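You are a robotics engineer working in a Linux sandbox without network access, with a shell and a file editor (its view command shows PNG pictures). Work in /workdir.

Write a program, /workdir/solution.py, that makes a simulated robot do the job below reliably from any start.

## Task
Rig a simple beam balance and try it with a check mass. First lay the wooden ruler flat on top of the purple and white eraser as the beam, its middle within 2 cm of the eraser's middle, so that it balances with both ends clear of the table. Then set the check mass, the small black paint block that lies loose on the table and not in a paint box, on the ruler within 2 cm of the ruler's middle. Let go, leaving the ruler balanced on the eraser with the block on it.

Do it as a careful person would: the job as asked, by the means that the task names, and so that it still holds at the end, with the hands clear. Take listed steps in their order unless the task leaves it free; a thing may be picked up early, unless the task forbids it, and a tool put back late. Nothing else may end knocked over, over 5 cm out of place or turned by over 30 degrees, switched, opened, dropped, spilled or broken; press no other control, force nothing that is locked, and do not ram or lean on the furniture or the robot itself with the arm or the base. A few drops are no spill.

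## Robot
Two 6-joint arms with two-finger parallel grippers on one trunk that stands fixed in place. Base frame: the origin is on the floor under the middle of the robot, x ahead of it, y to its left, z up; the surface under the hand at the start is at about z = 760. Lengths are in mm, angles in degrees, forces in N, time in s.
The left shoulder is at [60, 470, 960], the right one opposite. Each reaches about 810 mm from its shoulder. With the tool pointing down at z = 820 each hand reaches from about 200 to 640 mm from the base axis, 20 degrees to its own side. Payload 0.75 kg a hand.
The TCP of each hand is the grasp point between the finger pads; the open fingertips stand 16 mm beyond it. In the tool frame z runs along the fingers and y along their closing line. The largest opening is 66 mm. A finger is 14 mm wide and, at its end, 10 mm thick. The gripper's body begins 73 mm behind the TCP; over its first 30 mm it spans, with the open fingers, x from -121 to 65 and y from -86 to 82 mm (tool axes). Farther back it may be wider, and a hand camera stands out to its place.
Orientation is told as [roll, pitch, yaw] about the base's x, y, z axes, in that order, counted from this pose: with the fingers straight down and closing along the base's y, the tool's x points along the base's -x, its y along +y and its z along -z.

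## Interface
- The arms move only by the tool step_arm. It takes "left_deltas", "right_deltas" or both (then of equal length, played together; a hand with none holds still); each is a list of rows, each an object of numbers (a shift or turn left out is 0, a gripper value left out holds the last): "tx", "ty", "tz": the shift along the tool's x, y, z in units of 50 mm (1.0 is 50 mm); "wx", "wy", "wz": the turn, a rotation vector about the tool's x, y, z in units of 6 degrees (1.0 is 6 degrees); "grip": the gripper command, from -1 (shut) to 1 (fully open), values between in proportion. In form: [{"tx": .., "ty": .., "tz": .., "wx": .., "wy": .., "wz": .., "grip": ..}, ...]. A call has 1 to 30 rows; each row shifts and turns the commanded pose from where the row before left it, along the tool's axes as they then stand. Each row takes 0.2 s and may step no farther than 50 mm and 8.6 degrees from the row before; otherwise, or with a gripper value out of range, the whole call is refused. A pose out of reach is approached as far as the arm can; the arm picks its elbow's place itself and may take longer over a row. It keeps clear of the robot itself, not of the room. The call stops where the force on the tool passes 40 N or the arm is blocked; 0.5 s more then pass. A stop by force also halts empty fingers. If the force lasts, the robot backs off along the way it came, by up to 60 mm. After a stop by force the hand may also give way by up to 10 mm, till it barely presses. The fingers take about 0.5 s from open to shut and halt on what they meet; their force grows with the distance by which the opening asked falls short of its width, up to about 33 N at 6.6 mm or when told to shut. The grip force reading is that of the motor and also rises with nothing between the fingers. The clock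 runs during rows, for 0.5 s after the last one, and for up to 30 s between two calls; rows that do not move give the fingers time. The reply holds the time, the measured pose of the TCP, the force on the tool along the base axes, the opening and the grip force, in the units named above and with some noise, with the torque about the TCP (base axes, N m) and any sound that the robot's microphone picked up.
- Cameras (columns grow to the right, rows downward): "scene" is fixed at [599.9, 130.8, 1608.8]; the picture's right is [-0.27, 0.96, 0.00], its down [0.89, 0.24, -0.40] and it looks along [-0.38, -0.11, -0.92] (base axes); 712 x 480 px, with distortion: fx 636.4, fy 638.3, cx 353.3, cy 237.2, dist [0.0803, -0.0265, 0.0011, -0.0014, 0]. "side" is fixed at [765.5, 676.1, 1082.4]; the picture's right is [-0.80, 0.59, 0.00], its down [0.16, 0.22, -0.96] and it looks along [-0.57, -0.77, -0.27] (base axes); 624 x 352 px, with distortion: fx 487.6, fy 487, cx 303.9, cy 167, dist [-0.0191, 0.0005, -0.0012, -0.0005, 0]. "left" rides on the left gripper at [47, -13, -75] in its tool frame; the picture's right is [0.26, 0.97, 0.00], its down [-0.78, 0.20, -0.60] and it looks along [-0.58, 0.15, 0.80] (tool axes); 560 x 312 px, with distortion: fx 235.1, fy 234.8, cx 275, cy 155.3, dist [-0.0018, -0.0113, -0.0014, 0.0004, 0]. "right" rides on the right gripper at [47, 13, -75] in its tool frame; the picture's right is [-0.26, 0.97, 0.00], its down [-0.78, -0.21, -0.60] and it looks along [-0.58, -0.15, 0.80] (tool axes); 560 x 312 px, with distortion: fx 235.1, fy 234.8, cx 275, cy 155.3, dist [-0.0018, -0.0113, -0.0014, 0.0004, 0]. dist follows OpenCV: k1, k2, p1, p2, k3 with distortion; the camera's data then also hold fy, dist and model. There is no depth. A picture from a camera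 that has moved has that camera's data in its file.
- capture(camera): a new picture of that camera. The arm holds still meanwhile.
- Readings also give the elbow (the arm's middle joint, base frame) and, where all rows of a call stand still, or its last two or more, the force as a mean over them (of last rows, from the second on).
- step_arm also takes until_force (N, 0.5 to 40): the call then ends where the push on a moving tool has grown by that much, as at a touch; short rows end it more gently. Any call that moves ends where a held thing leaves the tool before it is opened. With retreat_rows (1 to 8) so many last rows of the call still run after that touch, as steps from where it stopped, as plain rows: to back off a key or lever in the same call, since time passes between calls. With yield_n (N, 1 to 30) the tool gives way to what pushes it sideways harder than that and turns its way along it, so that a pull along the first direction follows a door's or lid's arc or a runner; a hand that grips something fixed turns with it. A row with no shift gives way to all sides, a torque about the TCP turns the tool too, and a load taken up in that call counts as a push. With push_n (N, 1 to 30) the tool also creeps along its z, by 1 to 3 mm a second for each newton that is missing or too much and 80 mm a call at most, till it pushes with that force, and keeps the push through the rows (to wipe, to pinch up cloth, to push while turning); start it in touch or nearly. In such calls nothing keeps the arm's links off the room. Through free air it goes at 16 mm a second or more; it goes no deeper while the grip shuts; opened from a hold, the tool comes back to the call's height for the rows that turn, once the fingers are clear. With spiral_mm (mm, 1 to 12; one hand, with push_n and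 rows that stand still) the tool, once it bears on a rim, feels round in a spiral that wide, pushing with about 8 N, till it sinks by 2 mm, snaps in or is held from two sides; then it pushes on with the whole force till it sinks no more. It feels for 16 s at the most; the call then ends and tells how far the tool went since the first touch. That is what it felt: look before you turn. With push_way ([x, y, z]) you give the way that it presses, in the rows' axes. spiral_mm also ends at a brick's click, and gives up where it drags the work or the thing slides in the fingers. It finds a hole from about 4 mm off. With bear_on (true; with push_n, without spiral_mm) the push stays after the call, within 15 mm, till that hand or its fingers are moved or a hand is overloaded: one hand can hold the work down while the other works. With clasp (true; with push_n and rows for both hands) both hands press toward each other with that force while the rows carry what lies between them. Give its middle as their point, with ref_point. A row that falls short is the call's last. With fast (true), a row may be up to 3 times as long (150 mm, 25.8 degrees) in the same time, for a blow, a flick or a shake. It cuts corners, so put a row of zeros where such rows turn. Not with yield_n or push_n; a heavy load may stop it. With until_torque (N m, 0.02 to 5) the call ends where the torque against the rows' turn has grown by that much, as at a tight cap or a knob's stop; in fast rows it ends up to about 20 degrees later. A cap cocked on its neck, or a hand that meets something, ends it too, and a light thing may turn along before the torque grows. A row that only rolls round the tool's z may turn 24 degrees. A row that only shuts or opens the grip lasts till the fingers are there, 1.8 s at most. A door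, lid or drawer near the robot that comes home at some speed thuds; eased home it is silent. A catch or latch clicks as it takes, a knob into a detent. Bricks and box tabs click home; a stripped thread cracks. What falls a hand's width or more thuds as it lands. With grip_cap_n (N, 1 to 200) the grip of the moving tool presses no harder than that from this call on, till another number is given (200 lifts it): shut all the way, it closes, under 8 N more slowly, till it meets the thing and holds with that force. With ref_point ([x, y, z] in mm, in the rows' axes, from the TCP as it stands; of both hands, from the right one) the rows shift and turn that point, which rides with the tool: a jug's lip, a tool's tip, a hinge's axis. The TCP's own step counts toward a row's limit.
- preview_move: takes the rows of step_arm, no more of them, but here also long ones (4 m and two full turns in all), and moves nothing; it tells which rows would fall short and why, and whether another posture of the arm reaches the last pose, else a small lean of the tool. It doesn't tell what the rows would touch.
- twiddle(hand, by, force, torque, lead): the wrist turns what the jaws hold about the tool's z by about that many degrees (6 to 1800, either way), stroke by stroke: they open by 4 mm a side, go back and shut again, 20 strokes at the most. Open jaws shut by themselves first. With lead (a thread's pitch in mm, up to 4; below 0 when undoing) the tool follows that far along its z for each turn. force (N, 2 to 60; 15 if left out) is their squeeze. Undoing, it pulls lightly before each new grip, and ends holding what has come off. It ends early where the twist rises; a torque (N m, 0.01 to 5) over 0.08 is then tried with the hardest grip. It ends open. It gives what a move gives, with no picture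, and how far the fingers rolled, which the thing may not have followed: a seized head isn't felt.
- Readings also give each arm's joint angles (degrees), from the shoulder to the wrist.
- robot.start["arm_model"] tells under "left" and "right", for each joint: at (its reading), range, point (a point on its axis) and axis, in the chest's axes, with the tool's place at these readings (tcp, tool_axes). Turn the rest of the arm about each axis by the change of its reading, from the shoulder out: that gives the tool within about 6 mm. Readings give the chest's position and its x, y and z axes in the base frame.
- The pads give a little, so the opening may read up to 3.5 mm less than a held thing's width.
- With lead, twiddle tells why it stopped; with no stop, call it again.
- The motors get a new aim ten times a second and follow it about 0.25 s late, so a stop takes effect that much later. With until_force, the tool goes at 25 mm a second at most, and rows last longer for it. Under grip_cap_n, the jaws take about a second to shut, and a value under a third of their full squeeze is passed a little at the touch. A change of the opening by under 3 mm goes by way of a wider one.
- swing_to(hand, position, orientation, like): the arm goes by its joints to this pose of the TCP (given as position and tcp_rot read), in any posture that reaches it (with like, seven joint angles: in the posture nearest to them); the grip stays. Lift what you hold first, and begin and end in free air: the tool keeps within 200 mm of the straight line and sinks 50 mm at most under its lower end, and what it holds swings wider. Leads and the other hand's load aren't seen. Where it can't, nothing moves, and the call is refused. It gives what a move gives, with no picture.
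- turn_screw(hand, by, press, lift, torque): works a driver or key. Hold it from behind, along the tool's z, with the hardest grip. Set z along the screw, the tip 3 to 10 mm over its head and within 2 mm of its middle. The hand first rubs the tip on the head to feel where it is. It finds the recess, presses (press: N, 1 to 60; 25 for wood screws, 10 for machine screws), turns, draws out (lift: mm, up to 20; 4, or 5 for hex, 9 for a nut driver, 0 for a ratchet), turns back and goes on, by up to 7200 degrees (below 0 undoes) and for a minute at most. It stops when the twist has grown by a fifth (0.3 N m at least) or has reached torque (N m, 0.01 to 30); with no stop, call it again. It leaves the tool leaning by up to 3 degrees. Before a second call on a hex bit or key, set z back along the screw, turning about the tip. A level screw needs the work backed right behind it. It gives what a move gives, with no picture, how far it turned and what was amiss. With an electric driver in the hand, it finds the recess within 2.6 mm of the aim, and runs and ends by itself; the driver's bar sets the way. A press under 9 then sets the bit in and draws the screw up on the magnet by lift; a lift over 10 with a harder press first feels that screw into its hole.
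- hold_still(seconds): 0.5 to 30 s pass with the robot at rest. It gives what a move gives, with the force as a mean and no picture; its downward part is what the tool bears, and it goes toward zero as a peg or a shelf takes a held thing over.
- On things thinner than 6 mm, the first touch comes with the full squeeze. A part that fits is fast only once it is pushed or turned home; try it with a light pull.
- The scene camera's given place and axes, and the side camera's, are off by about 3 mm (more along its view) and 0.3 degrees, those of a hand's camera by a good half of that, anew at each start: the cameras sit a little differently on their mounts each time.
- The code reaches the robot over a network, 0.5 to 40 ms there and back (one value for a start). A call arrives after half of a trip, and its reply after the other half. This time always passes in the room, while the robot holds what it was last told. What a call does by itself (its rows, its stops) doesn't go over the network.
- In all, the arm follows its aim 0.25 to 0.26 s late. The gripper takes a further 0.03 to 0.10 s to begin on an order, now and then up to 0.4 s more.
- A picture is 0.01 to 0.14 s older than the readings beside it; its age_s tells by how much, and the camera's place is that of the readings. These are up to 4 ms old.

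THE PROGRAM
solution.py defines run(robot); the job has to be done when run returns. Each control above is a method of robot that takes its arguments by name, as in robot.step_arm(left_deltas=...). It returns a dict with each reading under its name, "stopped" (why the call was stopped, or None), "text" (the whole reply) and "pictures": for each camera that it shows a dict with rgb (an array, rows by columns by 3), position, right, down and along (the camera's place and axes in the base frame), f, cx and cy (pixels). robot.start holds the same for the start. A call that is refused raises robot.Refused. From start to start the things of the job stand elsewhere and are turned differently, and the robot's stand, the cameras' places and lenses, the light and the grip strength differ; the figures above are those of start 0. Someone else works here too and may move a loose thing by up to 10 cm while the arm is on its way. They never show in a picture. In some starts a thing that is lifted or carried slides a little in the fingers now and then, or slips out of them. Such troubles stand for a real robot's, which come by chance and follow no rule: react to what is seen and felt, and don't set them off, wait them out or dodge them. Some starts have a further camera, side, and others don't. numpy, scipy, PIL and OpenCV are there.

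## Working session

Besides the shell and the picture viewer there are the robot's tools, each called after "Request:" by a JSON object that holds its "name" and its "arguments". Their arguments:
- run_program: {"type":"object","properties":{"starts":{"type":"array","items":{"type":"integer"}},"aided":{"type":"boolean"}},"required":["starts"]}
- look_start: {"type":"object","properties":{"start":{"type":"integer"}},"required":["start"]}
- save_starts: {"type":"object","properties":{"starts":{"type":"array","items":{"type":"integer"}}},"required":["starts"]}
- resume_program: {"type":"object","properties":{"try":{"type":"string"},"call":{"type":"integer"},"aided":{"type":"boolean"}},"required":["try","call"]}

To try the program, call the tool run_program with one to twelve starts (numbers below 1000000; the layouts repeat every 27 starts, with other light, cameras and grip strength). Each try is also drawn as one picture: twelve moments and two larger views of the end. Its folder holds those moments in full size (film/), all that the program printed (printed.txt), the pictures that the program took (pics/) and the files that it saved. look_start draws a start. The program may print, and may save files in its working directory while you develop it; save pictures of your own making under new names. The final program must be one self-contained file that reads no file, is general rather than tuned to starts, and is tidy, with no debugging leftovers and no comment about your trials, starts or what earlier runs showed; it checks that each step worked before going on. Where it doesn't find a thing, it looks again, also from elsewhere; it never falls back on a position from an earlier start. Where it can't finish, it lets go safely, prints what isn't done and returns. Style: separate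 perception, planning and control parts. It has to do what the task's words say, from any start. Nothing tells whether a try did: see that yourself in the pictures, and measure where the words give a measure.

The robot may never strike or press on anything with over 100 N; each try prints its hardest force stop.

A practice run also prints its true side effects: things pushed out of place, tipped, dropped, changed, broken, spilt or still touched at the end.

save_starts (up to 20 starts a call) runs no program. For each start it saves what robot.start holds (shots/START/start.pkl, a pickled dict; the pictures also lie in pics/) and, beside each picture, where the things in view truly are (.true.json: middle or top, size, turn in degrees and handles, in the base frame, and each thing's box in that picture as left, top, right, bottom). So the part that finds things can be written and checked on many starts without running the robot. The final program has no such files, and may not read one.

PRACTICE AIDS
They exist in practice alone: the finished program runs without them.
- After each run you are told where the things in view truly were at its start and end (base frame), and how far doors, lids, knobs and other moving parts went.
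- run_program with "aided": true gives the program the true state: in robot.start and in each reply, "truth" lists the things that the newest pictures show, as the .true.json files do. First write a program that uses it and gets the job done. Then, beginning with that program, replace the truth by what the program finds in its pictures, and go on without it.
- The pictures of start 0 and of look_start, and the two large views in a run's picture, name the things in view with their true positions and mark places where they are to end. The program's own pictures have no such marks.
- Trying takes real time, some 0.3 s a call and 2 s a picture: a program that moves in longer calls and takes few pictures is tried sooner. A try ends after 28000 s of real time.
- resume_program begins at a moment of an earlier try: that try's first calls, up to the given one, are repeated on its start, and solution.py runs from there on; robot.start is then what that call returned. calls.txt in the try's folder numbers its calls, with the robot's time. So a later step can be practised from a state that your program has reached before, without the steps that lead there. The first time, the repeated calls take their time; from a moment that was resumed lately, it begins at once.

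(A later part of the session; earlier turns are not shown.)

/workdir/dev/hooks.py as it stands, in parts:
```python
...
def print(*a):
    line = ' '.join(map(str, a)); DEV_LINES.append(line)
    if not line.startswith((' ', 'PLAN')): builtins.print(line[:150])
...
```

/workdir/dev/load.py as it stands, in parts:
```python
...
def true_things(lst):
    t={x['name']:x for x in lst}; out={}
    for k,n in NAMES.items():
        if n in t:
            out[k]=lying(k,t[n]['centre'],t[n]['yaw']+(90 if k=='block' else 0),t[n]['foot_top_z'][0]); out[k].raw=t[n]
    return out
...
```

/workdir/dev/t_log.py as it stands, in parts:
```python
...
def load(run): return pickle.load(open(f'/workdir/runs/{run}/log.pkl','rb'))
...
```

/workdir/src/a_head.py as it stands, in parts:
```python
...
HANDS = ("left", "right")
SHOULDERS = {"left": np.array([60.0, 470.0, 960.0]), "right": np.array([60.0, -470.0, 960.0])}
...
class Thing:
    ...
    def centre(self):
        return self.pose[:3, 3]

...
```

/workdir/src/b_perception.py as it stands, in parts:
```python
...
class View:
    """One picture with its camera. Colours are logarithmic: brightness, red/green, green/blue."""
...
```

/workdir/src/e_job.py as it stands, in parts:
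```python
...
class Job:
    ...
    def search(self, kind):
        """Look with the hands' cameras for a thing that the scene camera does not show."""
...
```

```bash
cd /workdir && grep -h 'out of reach' runs/*/dev.txt | sed 's/.*\[.right hand out/right hand out/; s/.*\[.left hand out/left hand out/' | cut -c1-260 | sort | uniq -c | sort -rn | head; grep -c 'out of reach' runs/*/dev.txt; n=$(grep -n 'LOOK 58' runs/010_start8/dev.txt | head -1 | cut -d: -f1); sed -n "$((n)),$((n+50))p" runs/010_start8/dev.txt | cut -c1-330
```

```text
      2 right hand out of reach, approached as far as the arm can: row 1 (row 1: joint 2 at its end (1 is at the shoulder); short by 6.0 mm and 1.0 degrees)']
      1 right hand out of reach, approached as far as the arm can: row 3 (row 3: the arm is stretched; short by 19.0 mm and 0.0 degrees)']
      1 right hand out of reach, approached as far as the arm can: row 3 (row 3: joint 2 at its end (1 is at the shoulder); short by 8.0 mm and 1.0 degrees)']
      1 right hand out of reach, approached as far as the arm can: row 2 (row 2: joint 2 at its end (1 is at the shoulder); short by 9.0 mm and 1.0 degrees)']
      1 right hand out of reach, approached as far as the arm can: row 2 (row 2: joint 2 at its end (1 is at the shoulder); short by 10.0 mm and 1.0 degrees)']
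      1 right hand out of reach, approached as far as the arm can: row 1 (row 1: joint 2 at its end (1 is at the shoulder); short by 5.0 mm and 1.0 degrees)']
runs/007_start13/dev.txt:0
runs/007_start2/dev.txt:0
runs/007_start26/dev.txt:0
runs/008_start12/dev.txt:0
runs/008_start13/dev.txt:0
runs/008_start20/dev.txt:0
runs/008_start21/dev.txt:0
runs/008_start31/dev.txt:0
runs/008_start6/dev.txt:0
runs/009_start16/dev.txt:0
runs/009_start3/dev.txt:0
runs/009_start39/dev.txt:0
runs/009_start6/dev.txt:0
runs/009_start7/dev.txt:0
runs/009_start9/dev.txt:0
runs/010_start11/dev.txt:1
runs/010_start14/dev.txt:0
runs/010_start8/dev.txt:6
  LOOK 58 right True 0.95 0.05 0.0 err [-14.4  10.5   1.0   2.4  -1.8   0.8] at [438.7  20.9 788.2]
  SCENE 59
   HELD ruler [455.9  57.8 786.3] hd 64.6 tilt 0.7 0.98
   HOLD [-39.5   0.4   9.6] [-179.4  -11.8  179.8]
   . r 438.7 n 2 [438.9  21.9 781.9] [ -0.6 -11.7  64.6] F [7.8, 11.0, 3.5] T [-0.36, 0.16, 0.01] gap 32.9 25.7  
      TRUE ruler [467.0, 55.0, 781.0] -115.0 1
      TRUE block [467.0, 62.0, 788.0] 45.0 1
   . r 439.6 n 2 [438.6  21.4 778.9] [ -0.6 -11.7  64.6] F [10.6, 12.1, 2.6] T [-0.41, 0.19, -0.04] gap 32.9 25.9  
      TRUE ruler [466.0, 55.0, 778.0] -116.0 1
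      TRUE block [467.0, 62.0, 785.0] 45.0 1
   . r 440.6 n 2 [438.8  21.3 778.6] [ -0.6 -11.7  64.6] F [4.8, 5.9, 3.7] T [-0.41, 0.19, 0.0] gap 32.9 25.8  
      TRUE ruler [466.0, 55.0, 778.0] -115.0 1
      TRUE block [467.0, 62.0, 784.0] 45.0 1
   . r 441.5 n 2 [439.1  21.4 778.7] [ -0.3 -11.8  64.3] F [-8.3, -8.4, 4.0] T [-0.17, 0.01, 0.03] gap 32.9 25.9  
      TRUE ruler [467.0, 54.0, 778.0] -116.0 0
      TRUE block [468.0, 62.0, 784.0] 45.0 0
   . r 442.4 n 2 [439.5  21.5 777.0] [ -0.3 -12.0  64.3] F [6.8, 8.2, 4.4] T [-0.25, 0.39, 0.01] gap 32.9 25.8  
      TRUE ruler [467.0, 55.0, 777.0] -116.0 0
      TRUE block [468.0, 62.0, 783.0] 45.0 0
   . r 443.4 n 2 [439.1  20.4 774.0] [ -0.4 -11.6  64.6] F [-21.7, -25.2, 3.3] T [0.45, -0.2, -0.07] gap 32.9 25.7  
      TRUE ruler [466.0, 53.0, 773.0] -116.0 1
      TRUE block [467.0, 61.0, 780.0] 45.0 1
   released [ 0.1 -1.0 -0.9]
   . r 445.6 n 4 [438.9  20.2 773.7] [ -0.4 -11.6  64.6] F [7.1, 8.5, 1.1] T [-0.24, 0.23, -0.01] gap 41.0 0.0  
      TRUE ruler [466.0, 53.0, 773.0] -116.0 0
      TRUE block [467.0, 61.0, 779.0] 45.0 0
   . r 447.3 n 4 [438.8  20.1 773.5] [ -0.4 -11.6  64.6] F [8.7, 9.2, 0.0] T [-0.26, 0.21, 0.0] gap 57.0 0.2  
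   . r 448.2 n 2 [439.6  19.8 774.0] [ -0.6 -11.5  64.7] F [-21.4, -26.1, 1.5] T [0.27, -0.3, 0.02] gap 57.0 0.0  
   . r 449.2 n 2 [439.3  19.5 774.1] [ -0.6 -11.4  64.7] F [-8.6, -10.9, -0.6] T [0.29, -0.28, 0.04] gap 57.0 0.1  
   . r 450.1 n 2 [436.8  19.9 774.3] [ -0.0 -11.2  64.5] F [4.0, 5.5, 0.0] T [-0.09, -0.03, -0.02] gap 57.0 0.1  
   . r 451.1 n 2 [437.1  19.4 774.1] [ -0.1 -11.1  64.5] F [-12.6, -14.4, -2.4] T [0.36, -0.18, -0.02] gap 57.0 0.1  
   . r 452.0 n 2 [437.9  20.2 774.5] [ -0.2 -11.4  64.6] F [1.1, 1.1, -3.4] T [0.21, -0.07, -0.05] gap 57.0 0.0  
   . r 452.9 n 2 [438.2  19.9 774.7] [ -0.2 -11.4  64.5] F [8.4, 12.1, -5.7] T [0.23, -0.1, -0.11] gap 57.0 0.1  
   . r 453.9 n 2 [438.2  17.7 773.3] [ -0.6 -11.2  64.6] F [8.8, 11.2, 0.6] T [-0.31, 0.29, 0.02] gap 57.0 0.1 stopped in row 2 (right hand): the force on the tool passed its limit at 40 N (the readings are from after the stop); the commanded pose is now the measured one 
Looking again: the right hand was stopped: stopped in row 2 (right hand): the force on the tool passed its limit at 40 N (the readings are from after the stop); the commanded pose is now the measured one.
   . r 454.9 n 2 [438.2  17.6 773.1] [ -0.6 -11.2  64.6] F [8.3, 8.8, 0.2] T [-0.1, 0.09, -0.01] gap 57.0 0.0  
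   . r 456.6 n 4 [438.0  17.5 772.9] [ -0.6 -11.1  64.6] F [8.1, 11.1, 0.2] T [-0.23, 0.24, -0.01] gap 65.4 0.1  
   . r 458.0 n 4 [437.9  17.4 772.8] [ -0.6 -11.1  64.6] F [7.3, 8.3, 0.2] T [-0.22, 0.21, -0.03] gap 65.4 0.1  
   . r 458.9 n 2 [438.6  18.0 773.3] [ -0.6 -11.4  64.6] F [18.3, 22.0, -1.2] T [-0.38, 0.22, 0.02] gap 65.4 0.0  
   . r 459.9 n 2 [436.3  15.8 772.3] [ -0.4 -10.4  64.6] F [-8.0, -9.8, -3.7] T [0.33, -0.23, -0.05] gap 65.4 0.0  
   . r 460.8 n 2 [437.4  17.3 772.6] [ -0.5 -11.0  64.6] F [14.2, 17.3, -5.0] T [-0.14, 0.19, 0.0] gap 65.4 0.0  
   . r 461.7 n 2 [437.1  16.9 772.8] [ -0.5 -10.9  64.6] F [10.8, 12.3, -7.7] T [0.32, -0.19, -0.04] gap 65.4 0.1  
   . r 462.7 n 2 [436.5  15.8 775.0] [ -0.4 -10.4  64.7] F [-4.8, -6.7, -7.4] T [0.34, -0.29, 0.01] gap 65.4 0.1  
   . r 463.9 n 2 [439.6  18.3 782.2] [ -0.9 -11.7  64.8] F [3.2, 5.3, 0.1] T [-0.08, 0.08, 0.0] gap 65.4 0.1 stopped in row 2 (right hand): the force on the tool passed its limit at 40 N (the readings are from after the stop); the commanded pose is now the measured one 
While backing off: the right hand was stopped: stopped in row 2 (right hand): the force on the tool passed its limit at 40 N (the readings are from after the stop); the commanded pose is now the measured one.
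   . r 464.8 n 2 [439.7  18.3 782.2] [ -0.9 -11.7  64.8] F [-4.6, -4.1, -1.1] T [0.15, -0.09, -0.03] gap 65.4 0.0  
   . r 466.2 n 4 [439.8  18.4 782.3] [ -0.9 -11.7  64.8] F [-3.5, -4.7, 0.2] T [0.15, -0.11, -0.04] gap 65.4 0.1  
   . r 467.5 n 4 [439.8  18.4 782.4] [ -0.9 -11.7  64.8] F [-3.8, -4.1, 0.7] T [0.12, -0.06, 0.0] gap 65.4 0.0  
   . r 468.4 n 2 [439.4  17.9 780.3] [ -0.9 -11.7  64.7] F [13.6, 16.4, -0.8] T [-0.33, 0.16, 0.02] gap 65.4 0.0  
   . r 469.4 n 2 [439.3  17.8 780.3] [ -0.9 -11.7  64.7] F [6.5, 6.2, -4.1] T [0.25, -0.29, 0.02] gap 65.4 0.0  
   . r 470.3 n 2 [438.5  17.3 783.0] [ -0.8 -11.2  64.8] F [-11.4, -12.8, -5.0] T [0.24, -0.33, -0.02] gap 65.4 0.1  
```

```bash
cd /workdir && python3 - <<'EOF'
import pickle, numpy as np
s=pickle.load(open('shots/0/start.pkl','rb'))
import pprint
pprint.pprint(s['arm_model'],width=200)
print([k for k in s])
EOF
grep -n -A0 '' runs/010_start8/calls.txt | sed -n '1,5p' | cut -c1-200; ls dev
```

```text
{'left': {'at': [40.89, 8.59, 0.01, 83.23, 0.02, 88.71, 40.83],
          'axis': [[0.0, 0.0, -1.0], [0.6546, 0.756, 0.0], [0.0, 0.0, 0.0], [0.6546, 0.756, 0.0], [-0.7556, 0.6543, 0.0318], [0.6546, 0.756, -0.0004], [0.0073, -0.0058, 1.0]],
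          'point': [[60.0, 470.0, -48.1], [60.0, 470.0, 0.0], [60.0, 470.0, 0.0], [138.4, 402.1, 287.7], [289.5, 271.3, 281.4], [365.1, 205.8, 278.2], [364.3, 206.4, 173.5]],
          'range': [[-175.0, 175.0], [-104.0, 70.0], [0.0, 0.0], [2.0, 178.0], [-175.0, 175.0], [-105.0, 126.0], [-175.0, 175.0]],
          'slides': [False, False, False, False, False, False, False],
          'tcp': [363.7, 207.0, 78.5],
          'tool_axes': [[-1.0, 0.0002, 0.0065], [0.0002, 1.0, 0.0058], [-0.0065, 0.0058, -1.0]]},
 'right': {'at': [61.41, 24.97, 0.0, 81.54, 0.04, 74.23, 61.28],
           'axis': [[0.0, 0.0, 1.0], [-0.878, 0.4786, 0.0], [0.0, 0.0, 0.0], [-0.878, 0.4786, 0.0], [0.4589, 0.8418, -0.2842], [-0.8779, 0.4788, 0.0007], [-0.0068, -0.011, -0.9999]],
           'point': [[60.0, -470.0, -48.0], [60.0, -470.0, 0.0], [60.0, -470.0, 0.0], [146.5, -311.4, 246.8], [238.2, -143.0, 190.0], [284.1, -58.8, 161.5], [283.4, -60.0, 56.8]],
           'range': [[-175.0, 175.0], [-104.0, 70.0], [0.0, 0.0], [2.0, 178.0], [-175.0, 175.0], [-105.0, 126.0], [-175.0, 175.0]],
           'slides': [False, False, False, False, False, False, False],
           'tcp': [282.8, -61.0, -38.2],
           'tool_axes': [[-1.0, -0.0012, 0.006], [-0.0012, 0.9999, -0.011], [-0.006, -0.011, -0.9999]]}}
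['stopped', 'text', 'time_s', 'left_position', 'left_tcp_rot', 'left_ft_force', 'left_torque', 'left_finger_gap', 'left_finger_force', 'left_joint angles', 'left_elbow', 'right_position', 'right_tcp_rot', 'right_ft_force', 'right_torque', 'right_finger_gap', 'right_finger_force', 'right_joint angles', 'right_elbow', 'chest position', 'chest axes', 'pictures', 'arm_model']
1:1 3.2 s step_arm
2:2 4.2 s step_arm
3:3 8.3 s step_arm
4:4 9.2 s step_arm
5:5 9.3 s capture
build.py
e1.py
geo.py
hooks.py
lib0.py
load.py
reg.py
sheet.py
t_cand.py
t_col.py
t_cover.py
t_false.py
t_find.py
t_handfind.py
t_insp.py
t_insp2.py
t_joint.py
t_joint2.py
t_joint3.py
t_loc.py
t_log.py
t_plan.py
t_plat.py
t_reg.py
t_scene.py
```

```bash
cd /workdir && cat > dev/t_reach.py <<'EOF'
import re,glob,sys,numpy as np
from scipy.spatial.transform import Rotation as R
SH={'l':np.array([60,470,960.]),'r':np.array([60,-470,960.])}
TD=np.diag([-1,1,-1.])
rows=[]
def nums(s): return np.array([float(x) for x in re.findall(r'-?\d+\.\d+',s)])
for f in sorted(glob.glob('/workdir/runs/0[01]*/dev.txt')):
    if len(sys.argv)>1 and not any(a in f for a in sys.argv[1:]): continue
    err={'l':np.zeros(6),'r':np.zeros(6)}
    for l in open(f):
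        m=re.match(r'  LOOK \d+ (\w)\w+ .*err (\[.*?\])',l)
        if m: err[m[1]]=nums(m[2]); continue
        m=re.match(r'   \. (\w) ([\d.]+) n (\d+) (\[.*?\]) (\[.*?\]) F (\[.*?\])',l)
        if m:
            h=m[1]; p=nums(m[4])-err[h][:3]
            A=R.from_rotvec(-err[h][3:],degrees=True).as_matrix()@R.from_euler('xyz',nums(m[5]),degrees=True).as_matrix()@TD
            w=p-216*A[:,2]-SH[h]
            F=nums(m[6])
            rows.append((np.linalg.norm(w),w[2],np.linalg.norm(F),'passed its limit' in l,f.split('/')[3],m[2],p[2]))
r=np.array([x[0] for x in rows]);F=np.array([x[2] for x in rows]);S=np.array([x[3] for x in rows])
for a in range(300,620,10):
    k=(r>=a)&(r<a+10)
    if k.sum(): print(a,k.sum(),'F med %.0f p90 %.0f max %.0f'%(np.median(F[k]),np.percentile(F[k],90),F[k].max()),'stops',S[k].sum())
print([ (round(x[0]),x[4],x[5]) for x in rows if x[3]])
for f in sorted(set(x[4] for x in rows)):
    print(f, round(max(x[0] for x in rows if x[4]==f)), round(max(x[2] for x in rows if x[4]==f)))
EOF
python3 dev/t_reach.py; grep -B3 -A3 'arm is stretched' runs/010_start11/dev.txt | cut -c1-260; grep -h '^  LOOK' runs/*/dev.txt | grep True | python3 -c "
import sys,re,numpy as np
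E=np.array([[float(x) for x in re.findall(r'-?\d+\.\d+',re.search(r'err (\[.*?\])',l)[1])] for l in sys.stdin])
print(np.percentile(E,[0,0.3,1,50,99,99.7,100],axis=0).round(1))"
```

```text
320 1 F med 8 p90 8 max 8 stops 0
330 20 F med 9 p90 11 max 13 stops 0
340 116 F med 9 p90 12 max 14 stops 0
350 208 F med 10 p90 14 max 15 stops 0
360 104 F med 11 p90 15 max 19 stops 0
370 17 F med 12 p90 15 max 15 stops 0
380 16 F med 11 p90 15 max 16 stops 0
390 47 F med 10 p90 14 max 22 stops 0
400 27 F med 8 p90 14 max 16 stops 0
410 125 F med 8 p90 15 max 31 stops 0
420 46 F med 9 p90 15 max 17 stops 0
430 56 F med 8 p90 13 max 26 stops 0
440 101 F med 10 p90 18 max 19 stops 0
450 102 F med 8 p90 16 max 22 stops 0
460 34 F med 11 p90 18 max 20 stops 0
470 86 F med 8 p90 18 max 20 stops 0
480 300 F med 8 p90 17 max 25 stops 0
490 310 F med 9 p90 19 max 29 stops 0
500 214 F med 9 p90 20 max 23 stops 0
510 132 F med 9 p90 21 max 30 stops 0
520 105 F med 10 p90 22 max 26 stops 0
530 282 F med 9 p90 23 max 29 stops 0
540 376 F med 10 p90 23 max 35 stops 0
550 599 F med 9 p90 23 max 33 stops 1
560 614 F med 10 p90 26 max 33 stops 0
570 108 F med 10 p90 30 max 33 stops 0
580 71 F med 13 p90 34 max 35 stops 3
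590 26 F med 19 p90 37 max 38 stops 0
600 12 F med 15 p90 30 max 35 stops 0
[(557, '010_start11', '95.0'), (588, '010_start8', '453.9'), (588, '010_start8', '463.9'), (588, '010_start8', '472.5')]
007_start13 509 20
007_start2 582 29
007_start26 579 32
008_start12 581 34
008_start13 577 30
008_start20 571 29
008_start21 563 27
008_start31 583 28
008_start6 585 35
009_start16 519 26
009_start3 583 32
009_start39 580 35
009_start6 570 29
009_start7 586 32
009_start9 570 29
010_start11 605 37
010_start14 584 31
010_start8 605 38
      TRUE block [395.0, 136.0, 779.0] 147.0 0
   . r 328.8 n 5 [394.5 126.1 800.4] [  0.2 -23.5  57.1] F [-3.5, -5.3, -8.0] T [0.19, -0.27, 0.05] gap 43.7 0.0  
   . r 330.2 n 3 [394.5 127.3 802.1] [  0.3 -23.8  57.1] F [18.6, 29.6, -4.1] T [-0.34, 0.07, -0.01] gap 66.1 0.0  
   . r 331.4 n 5 [394.8 128.5 880.6] [  0.6 -25.7  57.3] F [-8.3, -13.1, -0.3] T [0.27, -0.07, 0.01] gap 66.1 0.0  ['right hand out of reach, approached as far as the arm can: row 3 (row 3: the arm is stretched; short by 19.0 mm and 0.0 degrees)']
   . r 337.9 n 30 [ 296.2 -508.1  991.4] [1.8 0.4 0.2] F [-3.6, 2.0, -9.0] T [0.03, -0.39, -0.03] gap 66.1 0.1  
   . r 338.9 n 2 [ 299.3 -511.1 1000.7] [ 0.2  0.1 -0.2] F [-3.3, -0.2, -7.5] T [0.14, -0.14, -0.01] gap 66.1 0.1  
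  SCENE 43
[[-16.  -19.6  -8.5  -3.9  -5.4  -6.7]
 [-16.  -19.6  -8.3  -3.7  -5.4  -6.7]
 [-14.  -19.4  -7.9  -3.3  -5.4  -6.5]
 [ -2.2   1.    1.   -1.2  -0.3   0.6]
 [  7.6  13.8   5.1   3.9   3.1   4.5]
 [  8.   16.3   6.2   4.8   5.1   5.1]
 [  8.1  22.4  38.1   6.3   5.9   5.2]]
```

```bash
cd /workdir && cat dev/t_plan.py dev/load.py; cat dev/lib0.py | head -40
```

```text
exec(open('/workdir/dev/load.py').read())
tiles=[]
for i in map(int,sys.argv[1:]):
    s=pickle.load(open(f'shots/{i}/start.pkl','rb')); v=View(s['pictures']['scene'])
    T=true_things(json.load(open(f'shots/{i}/pics/000_scene.true.json'))['things']); t0=time.time()
    c0=Clutter(v,T)
    for k in('tall','low'): c0.maps[k][WORK_AREA.xy[...,0]<560]=100   # arms are not parked in these pictures
    c0.maps['doubtful'][WORK_AREA.xy[...,0]<560]=100
    for k,sup in(('ruler','eraser'),('block','ruler')):
        for n in range(3):
            P=Planner(c0,k); tr=P.plan(T[k],T[sup])
            if tr is None: print(i,k,'NO PLAN'); break
            g=tr.grasp
            print(i,k,g.hand,f'hd {wrap(T[k].heading+g.turn):.0f}->{wrap(tr.target.heading+g.turn):.0f} turn {g.turn:.0f} off {g.offset:.0f} lean {g.lean:.0f}',tr.support,tr.target.centre,f'cross {wrap(2*(tr.target.heading-T[sup].heading))/2:.0f} cost {P.cost:.1f}',round(time.time()-t0,1))
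            T[k]=tr.target
            if tr.support!='table': break
import glob, pickle, json, sys, time, numpy as np
np.set_printoptions(suppress=True,linewidth=220,precision=2)
exec(''.join(open(f).read() for f in sorted(glob.glob('/workdir/src/*.py'))))
NAMES={'ruler':'ruler','eraser':'eraser','block':'lamp black paint pan'}
def true_things(lst):
    t={x['name']:x for x in lst}; out={}
    for k,n in NAMES.items():
        if n in t:
            out[k]=lying(k,t[n]['centre'],t[n]['yaw']+(90 if k=='block' else 0),t[n]['foot_top_z'][0]); out[k].raw=t[n]
    return out
def dev_thing(*a): pass
import numpy as np, pickle, time
from scipy.spatial.transform import Rotation as Rot
R0=np.diag([-1.,1,-1])
def Rof(rpy): return Rot.from_euler('xyz',rpy,degrees=True).as_matrix()@R0
def pose(r,h): return np.array(r[h+'_position'],float),Rof(r[h+'_tcp_rot'])
LOG=[]
def plain(r):
    d=dict(r); d['pictures']={k:dict(v) for k,v in r.get('pictures',{}).items()}; return d
class X:
    def __init__(s,robot):
        s.r=robot; s.last=robot.start; s.cmd={h:pose(robot.start,h) for h in('left','right')}
    def rows(s,h,p,R,step=30,ang=7,n=None):
        p0,Ra=s.cmd[h]; rv=Rot.from_matrix(Ra.T@R).as_rotvec()
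        n=n or int(max(1,np.ceil(np.linalg.norm(p-p0)/step),np.ceil(np.degrees(np.linalg.norm(rv))/ang)))
        out=[]
        for i in range(n):
            Ri=Ra@Rot.from_rotvec(rv*i/n).as_matrix(); t=Ri.T@(p-p0)/n/50; w=np.degrees(rv)/n/6
            out.append(dict(tx=t[0],ty=t[1],tz=t[2],wx=w[0],wy=w[1],wz=w[2]))
        return [{k:float(v) for k,v in r.items()} for r in out]
    def show(s,tag,h):
        r=s.last; print(tag,'t',r['time_s'],'cmd',s.cmd[h][0].round(1),'pos',r[h+'_position'],r[h+'_tcp_rot'],'F',r[h+'_ft_force'],'T',r[h+'_torque'],'gap',r[h+'_finger_gap'],r[h+'_finger_force'],r['stopped'],list(r['pictures']))
    def go(s,h,p,rpy,tag='',grip=None,step=30,n=None,**kw):
        p=np.array(p,float); R=Rof(rpy) if np.ndim(rpy)==1 else rpy
        rows=s.rows(h,p,R,step,n=n)
        if grip is not None: rows[0]['grip']=grip
        for i in range(0,len(rows),30):
            s.last=s.r.step_arm(**{h+'_deltas':rows[i:i+30]},**kw)
        s.cmd[h]=(p,R); s.show(tag,h); return s.last
    def cap(s,c,tag=''):
        r=s.r.capture(camera=c); LOG.append((tag,c,plain(r))); return r
def save(): pickle.dump(LOG,open('log.pkl','wb'))
```

```bash
cd /workdir && cat > /tmp/a.py <<'EOF'
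exec(open('/workdir/dev/load.py').read())
import os
for i in sorted(map(int,os.listdir('shots'))):
    T=true_things(json.load(open(f'shots/{i}/pics/000_scene.true.json'))['things'])
    print(i, *[f"{k} {t.centre[:2]} {min(np.linalg.norm(t.centre[:2]-SHOULDERS[h][:2]) for h in HANDS):.0f}" for k,t in T.items()])
EOF
python3 /tmp/a.py; python3 dev/t_plan.py $(seq 0 26) | cut -c1-140
```

```text
0 ruler [350. 174.] 414 eraser [475.  76.] 572 block [457. -94.] 547
1 ruler [363. -85.] 490 eraser [431.  17.] 586 block [ 490. -192.] 512
2 ruler [377. 104.] 484 eraser [478.  99.] 559 block [ 433. -121.] 511
3 ruler [309.  41.] 496 eraser [438.  16.] 591 block [490. -72.] 586
4 ruler [359. 145.] 442 eraser [467.  38.] 594 block [ 367. -218.] 397
5 ruler [321. 130.] 429 eraser [466.  97.] 551 block [ 332. -111.] 450
6 ruler [262.  -2.] 510 eraser [358. -22.] 538 block [ 334. -153.] 419
7 ruler [396. 188.] 439 eraser [479.  88.] 567 block [ 341. -158.] 420
8 ruler [369. 129.] 460 eraser [468.  63.] 576 block [506. -49.] 613
9 ruler [327. 118.] 442 eraser [ 385. -113.] 483 block [ 336. -180.] 400
10 ruler [371. 189.] 419 eraser [288. 111.] 425 block [ 332. -171.] 404
11 ruler [321. -18.] 522 eraser [385. 122.] 476 block [453. -50.] 575
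12 ruler [338.  61.] 495 eraser [451. 146.] 508 block [ 471. -197.] 493
13 ruler [367.  97.] 483 eraser [312. -34.] 504 block [ 318. -179.] 389
14 ruler [363. 183.] 417 eraser [496.  67.] 594 block [ 399. -167.] 455
15 ruler [289.  36.] 491 eraser [366. 139.] 451 block [379. -94.] 493
16 ruler [261. -24.] 489 eraser [380. -88.] 498 block [ 348. -138.] 440
17 ruler [302.  36.] 497 eraser [444. -80.] 547 block [ 413. -193.] 449
18 ruler [284.  61.] 466 eraser [351. 124.] 452 block [ 485. -118.] 552
19 ruler [369. 141.] 451 eraser [440.  86.] 540 block [ 312. -187.] 379
20 ruler [363.  84.] 491 eraser [487. 211.] 499 block [464. -99.] 549
21 ruler [362. 125.] 459 eraser [445. 162.] 493 block [ 522. -182.] 544
22 ruler [297. 112.] 429 eraser [431.  89.] 532 block [ 486. -142.] 538
23 ruler [296.  37.] 493 eraser [396. 137.] 473 block [ 458. -173.] 497
24 ruler [293.  87.] 448 eraser [377. 165.] 440 block [481. -78.] 575
25 ruler [326. 126.] 435 eraser [425. 126.] 502 block [ 362. -185.] 415
26 ruler [366. 221.] 395 eraser [377.  95.] 491 block [ 350. -166.] 420
27 ruler [350. 174.] 414 eraser [475.  76.] 572 block [457. -94.] 547
28 ruler [363. -85.] 490 eraser [431.  17.] 586 block [ 490. -192.] 512
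29 ruler [377. 104.] 484 eraser [478.  99.] 559 block [ 433. -121.] 511
30 ruler [309.  41.] 496 eraser [438.  16.] 591 block [490. -72.] 586
31 ruler [359. 145.] 442 eraser [467.  38.] 594 block [ 367. -218.] 397
32 ruler [321. 130.] 429 eraser [466.  97.] 551 block [ 332. -111.] 450
33 ruler [262.  -2.] 510 eraser [358. -22.] 538 block [ 334. -153.] 419
34 ruler [396. 188.] 439 eraser [479.  88.] 567 block [ 341. -158.] 420
35 ruler [369. 129.] 460 eraser [468.  63.] 576 block [506. -49.] 613
36 ruler [327. 118.] 442 eraser [ 385. -113.] 483 block [ 336. -180.] 400
37 ruler [371. 189.] 419 eraser [288. 111.] 425 block [ 332. -171.] 404
38 ruler [321. -18.] 522 eraser [385. 122.] 476 block [453. -50.] 575
39 ruler [338.  61.] 495 eraser [451. 146.] 508 block [ 471. -197.] 493
0 ruler left hd -87->-64 turn 180 off 10 lean 4 eraser [475.   76.  773.5] cross -5 cost 1.3 5.2
0 block right hd -1->0 turn 0 off 0 lean 0 table [350.   0. 765.] cross 64 cost 8.8 7.4
0 block left hd 0->-54 turn 0 off 0 lean 5 ruler [475.  76. 780.] cross 10 cost 0.5 9.4
1 ruler right hd -6->33 turn 180 off 20 lean 8 eraser [431.   17.  773.5] cross 50 cost 4.9 4.5
1 block right hd 26->38 turn 180 off 0 lean 15 ruler [431.  17. 780.] cross 5 cost 2.4 5.9
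2 ruler left hd 78->-4 turn 180 off 10 lean 0 eraser [478.   99.  773.5] cross 0 cost 0.9 6.1
2 block right hd -11->-30 turn 0 off 0 lean 0 table [350. -15. 765.] cross -26 cost 8.2 7.6
2 block left hd -30->-9 turn 0 off 0 lean 5 ruler [478.  99. 780.] cross -5 cost 0.2 9.2
3 ruler left hd 73->1 turn 0 off 10 lean 4 eraser [438.   16.  773.5] cross 0 cost 3.1 9.1
3 block right hd 20->66 turn 270 off 0 lean 15 ruler [438.  16. 780.] cross -25 cost 3.4 12.1
4 ruler left hd -71->-73 turn 180 off 20 lean 4 eraser [467.   38.  773.5] cross 65 cost 3.6 6.8
4 block right hd -22->37 turn 270 off 0 lean 25 ruler [467.  38. 780.] cross 20 cost 4.5 8.5
5 ruler left hd 85->64 turn 0 off 0 lean 0 eraser [466.   97.  773.5] cross 25 cost 0.7 5.9
5 block left hd -53->-31 turn 90 off 0 lean 20 ruler [466.  97. 780.] cross -5 cost 3.5 7.6
6 ruler left hd -99->-54 turn 180 off 10 lean 4 eraser [358.  -22.  773.5] cross 5 cost 1.9 5.8
6 block right hd -32->31 turn 270 off 0 lean 0 ruler [358. -22. 780.] cross -5 cost 0.6 7.9
7 ruler left hd 85->66 turn 180 off -10 lean 0 eraser [479.   88.  773.5] cross 25 cost 1.5 6.9
7 block right hd -79->-75 turn 0 off 0 lean 0 table [341.   0. 765.] cross 39 cost 8.7 8.6
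7 block left hd 15->-19 turn 90 off 0 lean 5 ruler [479.  88. 780.] cross 5 cost 0.5 10.0
8 ruler left hd -80->-36 turn 0 off 10 lean 4 eraser [468.   63.  773.5] cross 40 cost 2.3 4.6
8 block right hd 59->54 turn 270 off 0 lean 25 ruler [468.  63. 780.] cross 0 cost 6.0 6.0
9 ruler left hd 102->60 turn 180 off 0 lean 0 table [327.   15.  761.5] cross -61 cost 10.4 5.7
9 ruler right hd 60->-29 turn 180 off 0 lean 0 eraser [ 385.  -113.   773.5] cross 30 cost 1.5 12.6
9 block right hd 8->-24 turn 0 off 0 lean 0 ruler [ 385. -113.  780.] cross 5 cost 0.1 14.5
10 ruler left hd -16->-69 turn 0 off 0 lean 0 eraser [288.  111.  773.5] cross -70 cost 2.0 7.5
10 block right hd 16->76 turn 0 off 0 lean 20 ruler [288. 111. 780.] cross -35 cost 3.0 9.1
11 ruler left hd 93->51 turn 180 off 0 lean 0 eraser [385.  122.  773.5] cross 5 cost 0.8 4.5
11 block right hd 78->75 turn 180 off 0 lean 5 table [380.   0. 765.] cross 24 cost 9.4 6.2
11 block left hd 75->51 turn 180 off 0 lean -5 ruler [385. 122. 780.] cross 0 cost 0.4 7.9
12 ruler left hd 74->80 turn 0 off 0 lean 0 eraser [451.  146.  773.5] cross -25 cost 0.5 8.1
12 block right hd 82->75 turn 270 off 0 lean 5 table [350.  15. 765.] cross 85 cost 9.1 10.4
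12 block left hd -15->70 turn 180 off 0 lean 0 ruler [451. 146. 780.] cross -10 cost 0.6 11.9
13 ruler left hd 19->59 turn 180 off -10 lean 0 eraser [312.  -34.  773.5] cross -55 cost 2.3 5.5
13 block right hd -43->49 turn 0 off 0 lean 0 ruler [312. -34. 780.] cross -10 cost 0.6 7.3
14 ruler left hd 71->-42 turn 0 off 20 lean 4 eraser [496.   67.  773.5] cross 10 cost 2.7 5.3
14 block right hd -81->-60 turn 180 off 0 lean 0 table [350. -30. 765.] cross -18 cost 8.8 6.9
14 block left hd -60->-42 turn 180 off 0 lean 10 ruler [496.  67. 780.] cross 0 cost 0.7 8.4
15 ruler left hd -80->-83 turn 180 off 0 lean 0 eraser [366.  139.  773.5] cross 40 cost 1.2 3.8
15 block left hd -84->-3 turn 270 off 0 lean 25 ruler [366. 139. 780.] cross -10 cost 5.0 5.0
16 ruler right hd -82->-29 turn 180 off -20 lean 0 eraser [380.  -88.  773.5] cross -40 cost 4.7 5.0
16 block right hd -85->-34 turn 180 off 0 lean 0 ruler [380. -88. 780.] cross -5 cost 0.4 6.2
17 ruler right hd -96->-60 turn 180 off -10 lean 0 eraser [444.  -80.  773.5] cross 25 cost 1.7 4.9
17 block right hd -57->-60 turn 0 off 0 lean 0 ruler [444. -80. 780.] cross 0 cost 0.0 6.0
18 ruler left hd -81->-77 turn 0 off 0 lean 0 eraser [351.  124.  773.5] cross 10 cost 0.3 5.0
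18 block right hd 83->73 turn 180 off 0 lean 25 ruler [351. 124. 780.] cross -30 cost 5.3 6.1
19 ruler left hd -84->-69 turn 0 off 0 lean 0 eraser [440.   86.  773.5] cross 0 cost 0.2 5.1
19 block right hd 87->51 turn 270 off 0 lean 25 ruler [440.  86. 780.] cross 30 cost 7.3 7.3
20 ruler left hd 89->51 turn 0 off 0 lean 0 eraser [487.  211.  773.5] cross 15 cost 0.7 6.1
20 block right hd 72->60 turn 0 off 0 lean 0 table [350.   0. 765.] cross 9 cost 8.1 7.5
20 block left hd 60->51 turn 0 off 0 lean 0 ruler [487. 211. 780.] cross 0 cost 0.1 8.9
21 ruler left hd 81->64 turn 180 off 0 lean 0 eraser [445.  162.  773.5] cross 0 cost 0.2 6.4
21 block right hd 41->30 turn 270 off 0 lean 0 table [350. -45. 765.] cross 56 cost 9.2 7.6
21 block left hd -60->-81 turn 180 off 0 lean 10 ruler [445. 162. 780.] cross 35 cost 1.4 8.9
22 ruler left hd 74->73 turn 180 off 0 lean 0 eraser [431.   89.  773.5] cross 0 cost 0.0 5.2
22 block right hd -59->58 turn 0 off 0 lean 25 ruler [431.  89. 780.] cross -15 cost 7.0 6.1
23 ruler left hd -78->-35 turn 0 off 0 lean 0 eraser [396.  137.  773.5] cross -5 cost 0.2 5.2
23 block right hd -52->-45 turn 180 off 0 lean 0 table [350.   0. 765.] cross -10 cost 8.1 6.5
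23 block left hd -45->-35 turn 180 off 0 lean 0 ruler [396. 137. 780.] cross 0 cost 0.1 7.9
24 ruler left hd -90->-35 turn 0 off 0 lean 0 eraser [377.  165.  773.5] cross -5 cost 0.7 6.0
24 block right hd 56->60 turn 90 off 0 lean 5 table [350.  15. 765.] cross 5 cost 8.6 7.6
24 block left hd -30->-35 turn 0 off 0 lean 0 ruler [377. 165. 780.] cross 0 cost 0.0 9.1
25 ruler left hd 89->72 turn 180 off 0 lean 0 eraser [425.  126.  773.5] cross -5 cost 0.4 5.3
25 block right hd -54->-60 turn 180 off 0 lean 0 table [350. -75. 765.] cross 48 cost 10.1 6.3
25 block left hd -60->-83 turn 180 off 0 lean 15 ruler [425. 126. 780.] cross 25 cost 2.2 7.3
26 ruler left hd 5->76 turn 180 off 0 lean 0 eraser [377.   95.  773.5] cross -15 cost 0.5 4.2
26 block right hd -73->61 turn 0 off 0 lean 25 ruler [377.  95. 780.] cross -15 cost 4.8 5.3
```

```bash
cd /workdir && cat > /tmp/a.py <<'EOF'
exec(open('/workdir/dev/load.py').read())
for f in sorted(glob.glob('runs/0[01]*/log.pkl')):
    L=pickle.load(open(f,'rb')); M={}
    for i,e in enumerate(L):
        if e['cam']=='scene' or 'reading' not in e: continue
        m=np.linalg.inv(e['reading'])@View(e['pic']).pose
        M.setdefault(e['cam'],[]).append((i,m[:3,3],e['pic'].get('age_s')))
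    out=[]
    for h,l in M.items():
        med=np.median([x[1] for x in l],axis=0)
        out+= [(h[0],i,round(float(np.linalg.norm(p-med)),1),a) for i,p,a in l if np.linalg.norm(p-med)>1.0]
    print(f,out)
EOF
python3 /tmp/a.py; grep -n 'TRUE block' runs/010_start8/dev.txt | sed -n '8,12p'; sed -n '150,175p' runs/010_start8/calls.txt
```

```text
251:      TRUE block [504.0, -50.0, 800.0] 60.0 0
253:      TRUE block [478.0, 98.0, 851.0] 50.0 6
255:      TRUE block [478.0, 97.0, 850.0] 50.0 6
257:      TRUE block [467.0, 82.0, 814.0] 50.0 1
260:      TRUE block [460.0, 73.0, 799.0] 49.0 2
150 257.3 s step_arm
151 258.2 s step_arm
152 259.2 s step_arm
153 260.1 s step_arm
154 261.1 s step_arm
155 262.0 s step_arm
156 263.0 s step_arm
157 264.1 s step_arm
158 265.1 s step_arm
159 266.0 s step_arm
160 266.9 s step_arm
161 267.9 s step_arm
162 268.8 s step_arm
163 269.8 s step_arm
164 270.7 s step_arm
165 271.6 s step_arm
166 272.6 s step_arm
167 273.5 s step_arm
168 273.6 s capture
169 275.5 s step_arm
170 276.5 s step_arm
171 277.4 s step_arm
172 278.4 s step_arm
173 279.3 s step_arm
174 280.2 s step_arm
175 281.6 s step_armTraceback (most recent call last):
  File "/tmp/a.py", line 5, in <module>
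    if e['cam']=='scene' or 'reading' not in e: continue
       ~^^^^^^^
TypeError: tuple indices must be integers or slices, not str
```

```bash
cd /workdir && sed -i "s#runs/0\[01\]\*/log.pkl')):#runs/0[01]*/log.pkl')):\n    if f<'runs/007': continue#" /tmp/a.py && python3 /tmp/a.py
```

```text
runs/007_start13/log.pkl []
runs/007_start2/log.pkl [('l', 1, 1.5, 0.029), ('l', 3, 1.3, 0.047), ('l', 6, 1.4, 0.027), ('l', 8, 1.6, 0.04), ('l', 10, 1.7, 0.051), ('l', 26, 1.0, 0.028)]
runs/007_start26/log.pkl [('l', 19, 1.2, 0.035), ('l', 21, 1.7, 0.05), ('r', 28, 1.3, 0.045), ('r', 30, 1.1, 0.025)]
runs/008_start12/log.pkl [('l', 12, 1.8, 0.041), ('l', 21, 1.8, 0.033), ('l', 22, 1.6, 0.039), ('l', 23, 1.3, 0.022), ('l', 24, 1.5, 0.04), ('l', 30, 1.6, 0.046)]
runs/008_start13/log.pkl [('l', 22, 1.4, 0.074), ('l', 30, 1.4, 0.08), ('l', 37, 1.6, 0.105), ('l', 47, 1.5, 0.099)]
runs/008_start20/log.pkl [('l', 12, 1.3, 0.038), ('l', 21, 1.1, 0.035), ('l', 30, 1.4, 0.029)]
runs/008_start21/log.pkl [('l', 12, 1.9, 0.108), ('l', 21, 1.9, 0.103), ('l', 22, 1.9, 0.106), ('l', 23, 1.9, 0.111), ('l', 24, 2.1, 0.116), ('l', 30, 2.0, 0.094), ('l', 35, 2.1, 0.093)]
runs/008_start31/log.pkl []
runs/008_start6/log.pkl []
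runs/009_start16/log.pkl [('r', 5, 1.1, 0.026), ('r', 12, 1.3, 0.019), ('r', 13, 1.7, 0.031), ('r', 14, 1.8, 0.02), ('r', 23, 1.1, 0.03), ('r', 24, 1.9, 0.048), ('r', 25, 2.0, 0.044)]
runs/009_start3/log.pkl [('l', 1, 1.2, 0.098), ('l', 3, 1.2, 0.074), ('l', 6, 1.6, 0.1), ('l', 8, 1.5, 0.076), ('l', 10, 1.7, 0.1), ('r', 29, 1.0, 0.087), ('r', 30, 1.2, 0.077)]
runs/009_start39/log.pkl [('l', 1, 1.3, 0.092), ('l', 3, 1.1, 0.076), ('l', 5, 1.1, 0.088), ('l', 7, 1.3, 0.107), ('l', 9, 1.1, 0.083), ('l', 29, 1.4, 0.096), ('l', 31, 1.2, 0.103)]
runs/009_start6/log.pkl [('r', 21, 1.2, 0.123), ('r', 22, 1.0, 0.109), ('r', 29, 1.1, 0.133), ('r', 30, 1.3, 0.131)]
runs/009_start7/log.pkl [('l', 1, 1.4, 0.021), ('l', 3, 1.3, 0.047), ('l', 6, 1.2, 0.036), ('l', 8, 1.7, 0.016), ('l', 10, 1.3, 0.032), ('l', 12, 1.4, 0.038), ('l', 14, 1.3, 0.018), ('l', 19, 1.0, 0.047)]
runs/009_start9/log.pkl [('r', 20, 1.1, 0.039), ('r', 31, 1.1, 0.039)]
runs/010_start11/log.pkl [('l', 7, 2.4, 0.121), ('l', 9, 2.1, 0.122), ('l', 11, 2.0, 0.098), ('l', 18, 2.0, 0.119), ('l', 20, 1.9, 0.094), ('l', 22, 1.9, 0.126), ('l', 29, 1.4, 0.109), ('l', 30, 1.7, 0.102), ('l', 31, 1.7, 0.108), ('l', 32, 2.0, 0.118), ('l', 33, 1.2, 0.096), ('l', 34, 1.2, 0.099), ('l', 35, 1.2, 0.126), ('l', 45, 1.4, 0.109), ('l', 46, 1.5, 0.126), ('l', 47, 1.6, 0.122), ('l', 48, 1.3, 0.094), ('l', 49, 1.4, 0.1), ('l', 50, 1.5, 0.122), ('l', 53, 1.0, 0.11), ('l', 56, 1.4, 0.096), ('l', 57, 1.9, 0.126), ('l', 58, 1.9, 0.116), ('r', 5, 1.2, 0.107), ('r', 17, 1.3, 0.111)]
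runs/010_start14/log.pkl [('l', 8, 1.3, 0.082), ('l', 9, 2.1, 0.1), ('l', 11, 2.3, 0.077), ('l', 13, 2.1, 0.102), ('r', 27, 1.1, 0.084), ('r', 28, 1.1, 0.082), ('r', 29, 1.4, 0.094), ('r', 36, 1.3, 0.097), ('r', 37, 1.5, 0.091), ('r', 66, 1.2, 0.07), ('r', 67, 1.4, 0.077)]
runs/010_start8/log.pkl [('l', 3, 1.0, 0.027), ('l', 5, 2.1, 0.04), ('l', 7, 2.1, 0.026), ('l', 14, 2.1, 0.036), ('l', 16, 2.0, 0.043), ('l', 18, 1.9, 0.035), ('l', 20, 1.8, 0.037), ('l', 22, 1.7, 0.034), ('l', 49, 1.7, 0.033), ('l', 62, 1.4, 0.037), ('l', 63, 1.4, 0.033)]
```

```bash
cd /workdir && n=$(grep -n 'PLAN block' runs/010_start11/dev.txt | head -1 | cut -d: -f1); tail -n +$n runs/010_start11/dev.txt | grep -v '^   \. ' | cut -c1-130 | grep -v 'LOOK\|SCENE'
```

```text
PLAN block right turn/offset/lean 0.0 0.0 25.0 -> ruler [379.3 121.0 780.0] 57
   CONFIRM block [449.3 -52.1 765.0] hd 75.7 tilt 0.0 0.72
   CONFIRM block [449.6 -51.2 765.0] hd 77.6 tilt 0.0 0.78
   CONFIRM block [449.3 -51.7 765.0] hd 76.8 tilt 0.0 0.48
      TRUE block [452.0, -50.0, 765.0] 167.0 0
   HOLD [ 1.2  0.0 -1.2] [ 179.3  -25.3 -179.3]
      TRUE block [453.0, -49.0, 766.0] 167.0 0
      TRUE block [452.0, -49.0, 769.0] 167.0 0
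      TRUE block [453.0, -50.0, 773.0] 167.0 0
      TRUE block [453.0, -51.0, 803.0] 166.0 0
      TRUE block [415.0, 134.0, 834.0] 144.0 4
   BEAM ruler [378.8 120.7 773.5] hd 26.8 tilt 0.0 0.93
      TRUE block [401.0, 132.0, 802.0] 147.0 0
      TRUE block [403.0, 130.0, 796.0] 147.0 0
      TRUE block [403.0, 130.0, 789.0] 147.0 0
   BEAM ruler [379.2 120.7 773.5] hd 26.8 tilt 0.0 0.93
      TRUE block [404.0, 129.0, 788.0] 147.0 0
      TRUE block [402.0, 133.0, 788.0] 147.0 0
      TRUE block [402.0, 132.0, 786.0] 147.0 0
      TRUE block [402.0, 132.0, 783.0] 147.0 0
      TRUE block [402.0, 132.0, 779.0] 147.0 0
   released [-0.1  0.6 -1.1]
      TRUE block [403.0, 132.0, 779.0] 147.0 0
      TRUE ruler [380.0, 126.0, 774.0] 26.0 12
      TRUE eraser [384.0, 123.0, 768.0] 46.0 11
      TRUE block [396.0, 137.0, 781.0] 148.0 12
      TRUE ruler [379.0, 125.0, 773.0] 26.0 0
      TRUE eraser [385.0, 122.0, 766.0] 46.0 0
      TRUE block [396.0, 135.0, 779.0] 148.0 0
      TRUE ruler [379.0, 126.0, 774.0] 27.0 12
      TRUE block [394.0, 138.0, 781.0] 148.0 12
      TRUE ruler [379.0, 125.0, 774.0] 27.0 11
      TRUE eraser [385.0, 121.0, 766.0] 46.0 0
      TRUE block [394.0, 137.0, 781.0] 148.0 11
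      TRUE ruler [379.0, 124.0, 773.0] 26.0 0
      TRUE block [395.0, 136.0, 779.0] 147.0 0
   FIND ruler [403.0 136.5 773.5] hd 26.7 tilt 0.0 0.63 0.67
   FIND block [397.7 133.2 765.0] hd 58.6 tilt 0.0 0.92 0.82
   FIND ruler [374.9 121.1 773.5] hd 26.7 tilt 0.0 1.0 0.47
   INSPECT ruler [375.3 122.2 772.7] hd 26.9 tilt 0.2 0.98
   INSPECT ruler [375.3 122.3 772.7] hd 26.8 tilt 0.1 0.98
   INSPECT ruler [375.2 122.2 772.7] hd 26.8 tilt 0.1 0.98
   INSPECT eraser [380.6 119.3 766.0] hd 47.3 tilt 0.0 0.24
   INSPECT block [391.1 133.1 778.8] hd 58.5 tilt 0.4 0.97
PLAN block left turn/offset/lean 0.0 0.0 0.0 -> ruler [375.4 120.8 780.0] 32
   CONFIRM block [390.8 133.5 780.0] hd 59.7 tilt 0.0 0.83
   CONFIRM block [390.5 133.6 780.0] hd 59.7 tilt 0.0 0.83
   CONFIRM block [390.6 133.3 780.0] hd 61.2 tilt 0.0 0.74
      TRUE block [393.0, 137.0, 779.0] 149.0 0
   HOLD [-0.5  0.0  0.8] [179.3  -0.1 178.2]
      TRUE block [392.0, 138.0, 780.0] 149.0 1
      TRUE block [392.0, 137.0, 780.0] 149.0 0
      TRUE block [391.0, 138.0, 781.0] 149.0 1
      TRUE block [392.0, 137.0, 784.0] 149.0 0
      TRUE block [391.0, 138.0, 801.0] 149.0 0
      TRUE block [382.0, 123.0, 806.0] 120.0 1
      TRUE block [382.0, 122.0, 806.0] 119.0 1
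   BEAM ruler [373.5 121.4 773.5] hd 26.6 tilt 0.0 0.9
      TRUE block [383.0, 119.0, 806.0] 119.0 2
      TRUE block [380.0, 122.0, 795.0] 119.0 1
      TRUE block [379.0, 123.0, 790.0] 120.0 1
   BEAM ruler [372.9 121.0 773.5] hd 26.7 tilt 0.0 0.87
      TRUE block [382.0, 120.0, 788.0] 120.0 1
      TRUE block [382.0, 121.0, 788.0] 119.0 1
      TRUE block [380.0, 124.0, 786.0] 119.0 1
      TRUE block [381.0, 124.0, 786.0] 119.0 1
      TRUE block [380.0, 125.0, 782.0] 119.0 1
      TRUE block [382.0, 122.0, 781.0] 119.0 1
      TRUE block [382.0, 123.0, 780.0] 119.0 1
      TRUE block [381.0, 123.0, 780.0] 120.0 1
      TRUE block [380.0, 122.0, 779.0] 119.0 1
      TRUE block [380.0, 122.0, 779.0] 119.0 0
      TRUE block [381.0, 121.0, 779.0] 119.0 0
   released [ 0.4 -2.2  1.7]
   FIND ruler [373.9 121.9 773.5] hd 26.7 tilt 0.0 0.9 0.67
   FIND block [383.8 117.6 765.0] hd 29.2 tilt 0.0 1.0 0.97
   INSPECT ruler [375.3 122.1 772.3] hd 26.7 tilt 0.1 0.94
   INSPECT ruler [375.2 122.0 772.3] hd 26.7 tilt 0.1 0.94
   INSPECT ruler [375.2 122.0 772.3] hd 26.7 tilt 0.1 0.94
   INSPECT eraser [380.8 119.2 766.0] hd 47.7 tilt 0.0 0.6
   INSPECT block [377.3 117.8 778.7] hd 28.6 tilt 1.3 1.0
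Done: the ruler is balanced 6 mm off the eraser's middle, with the block 5 mm off its own.
```

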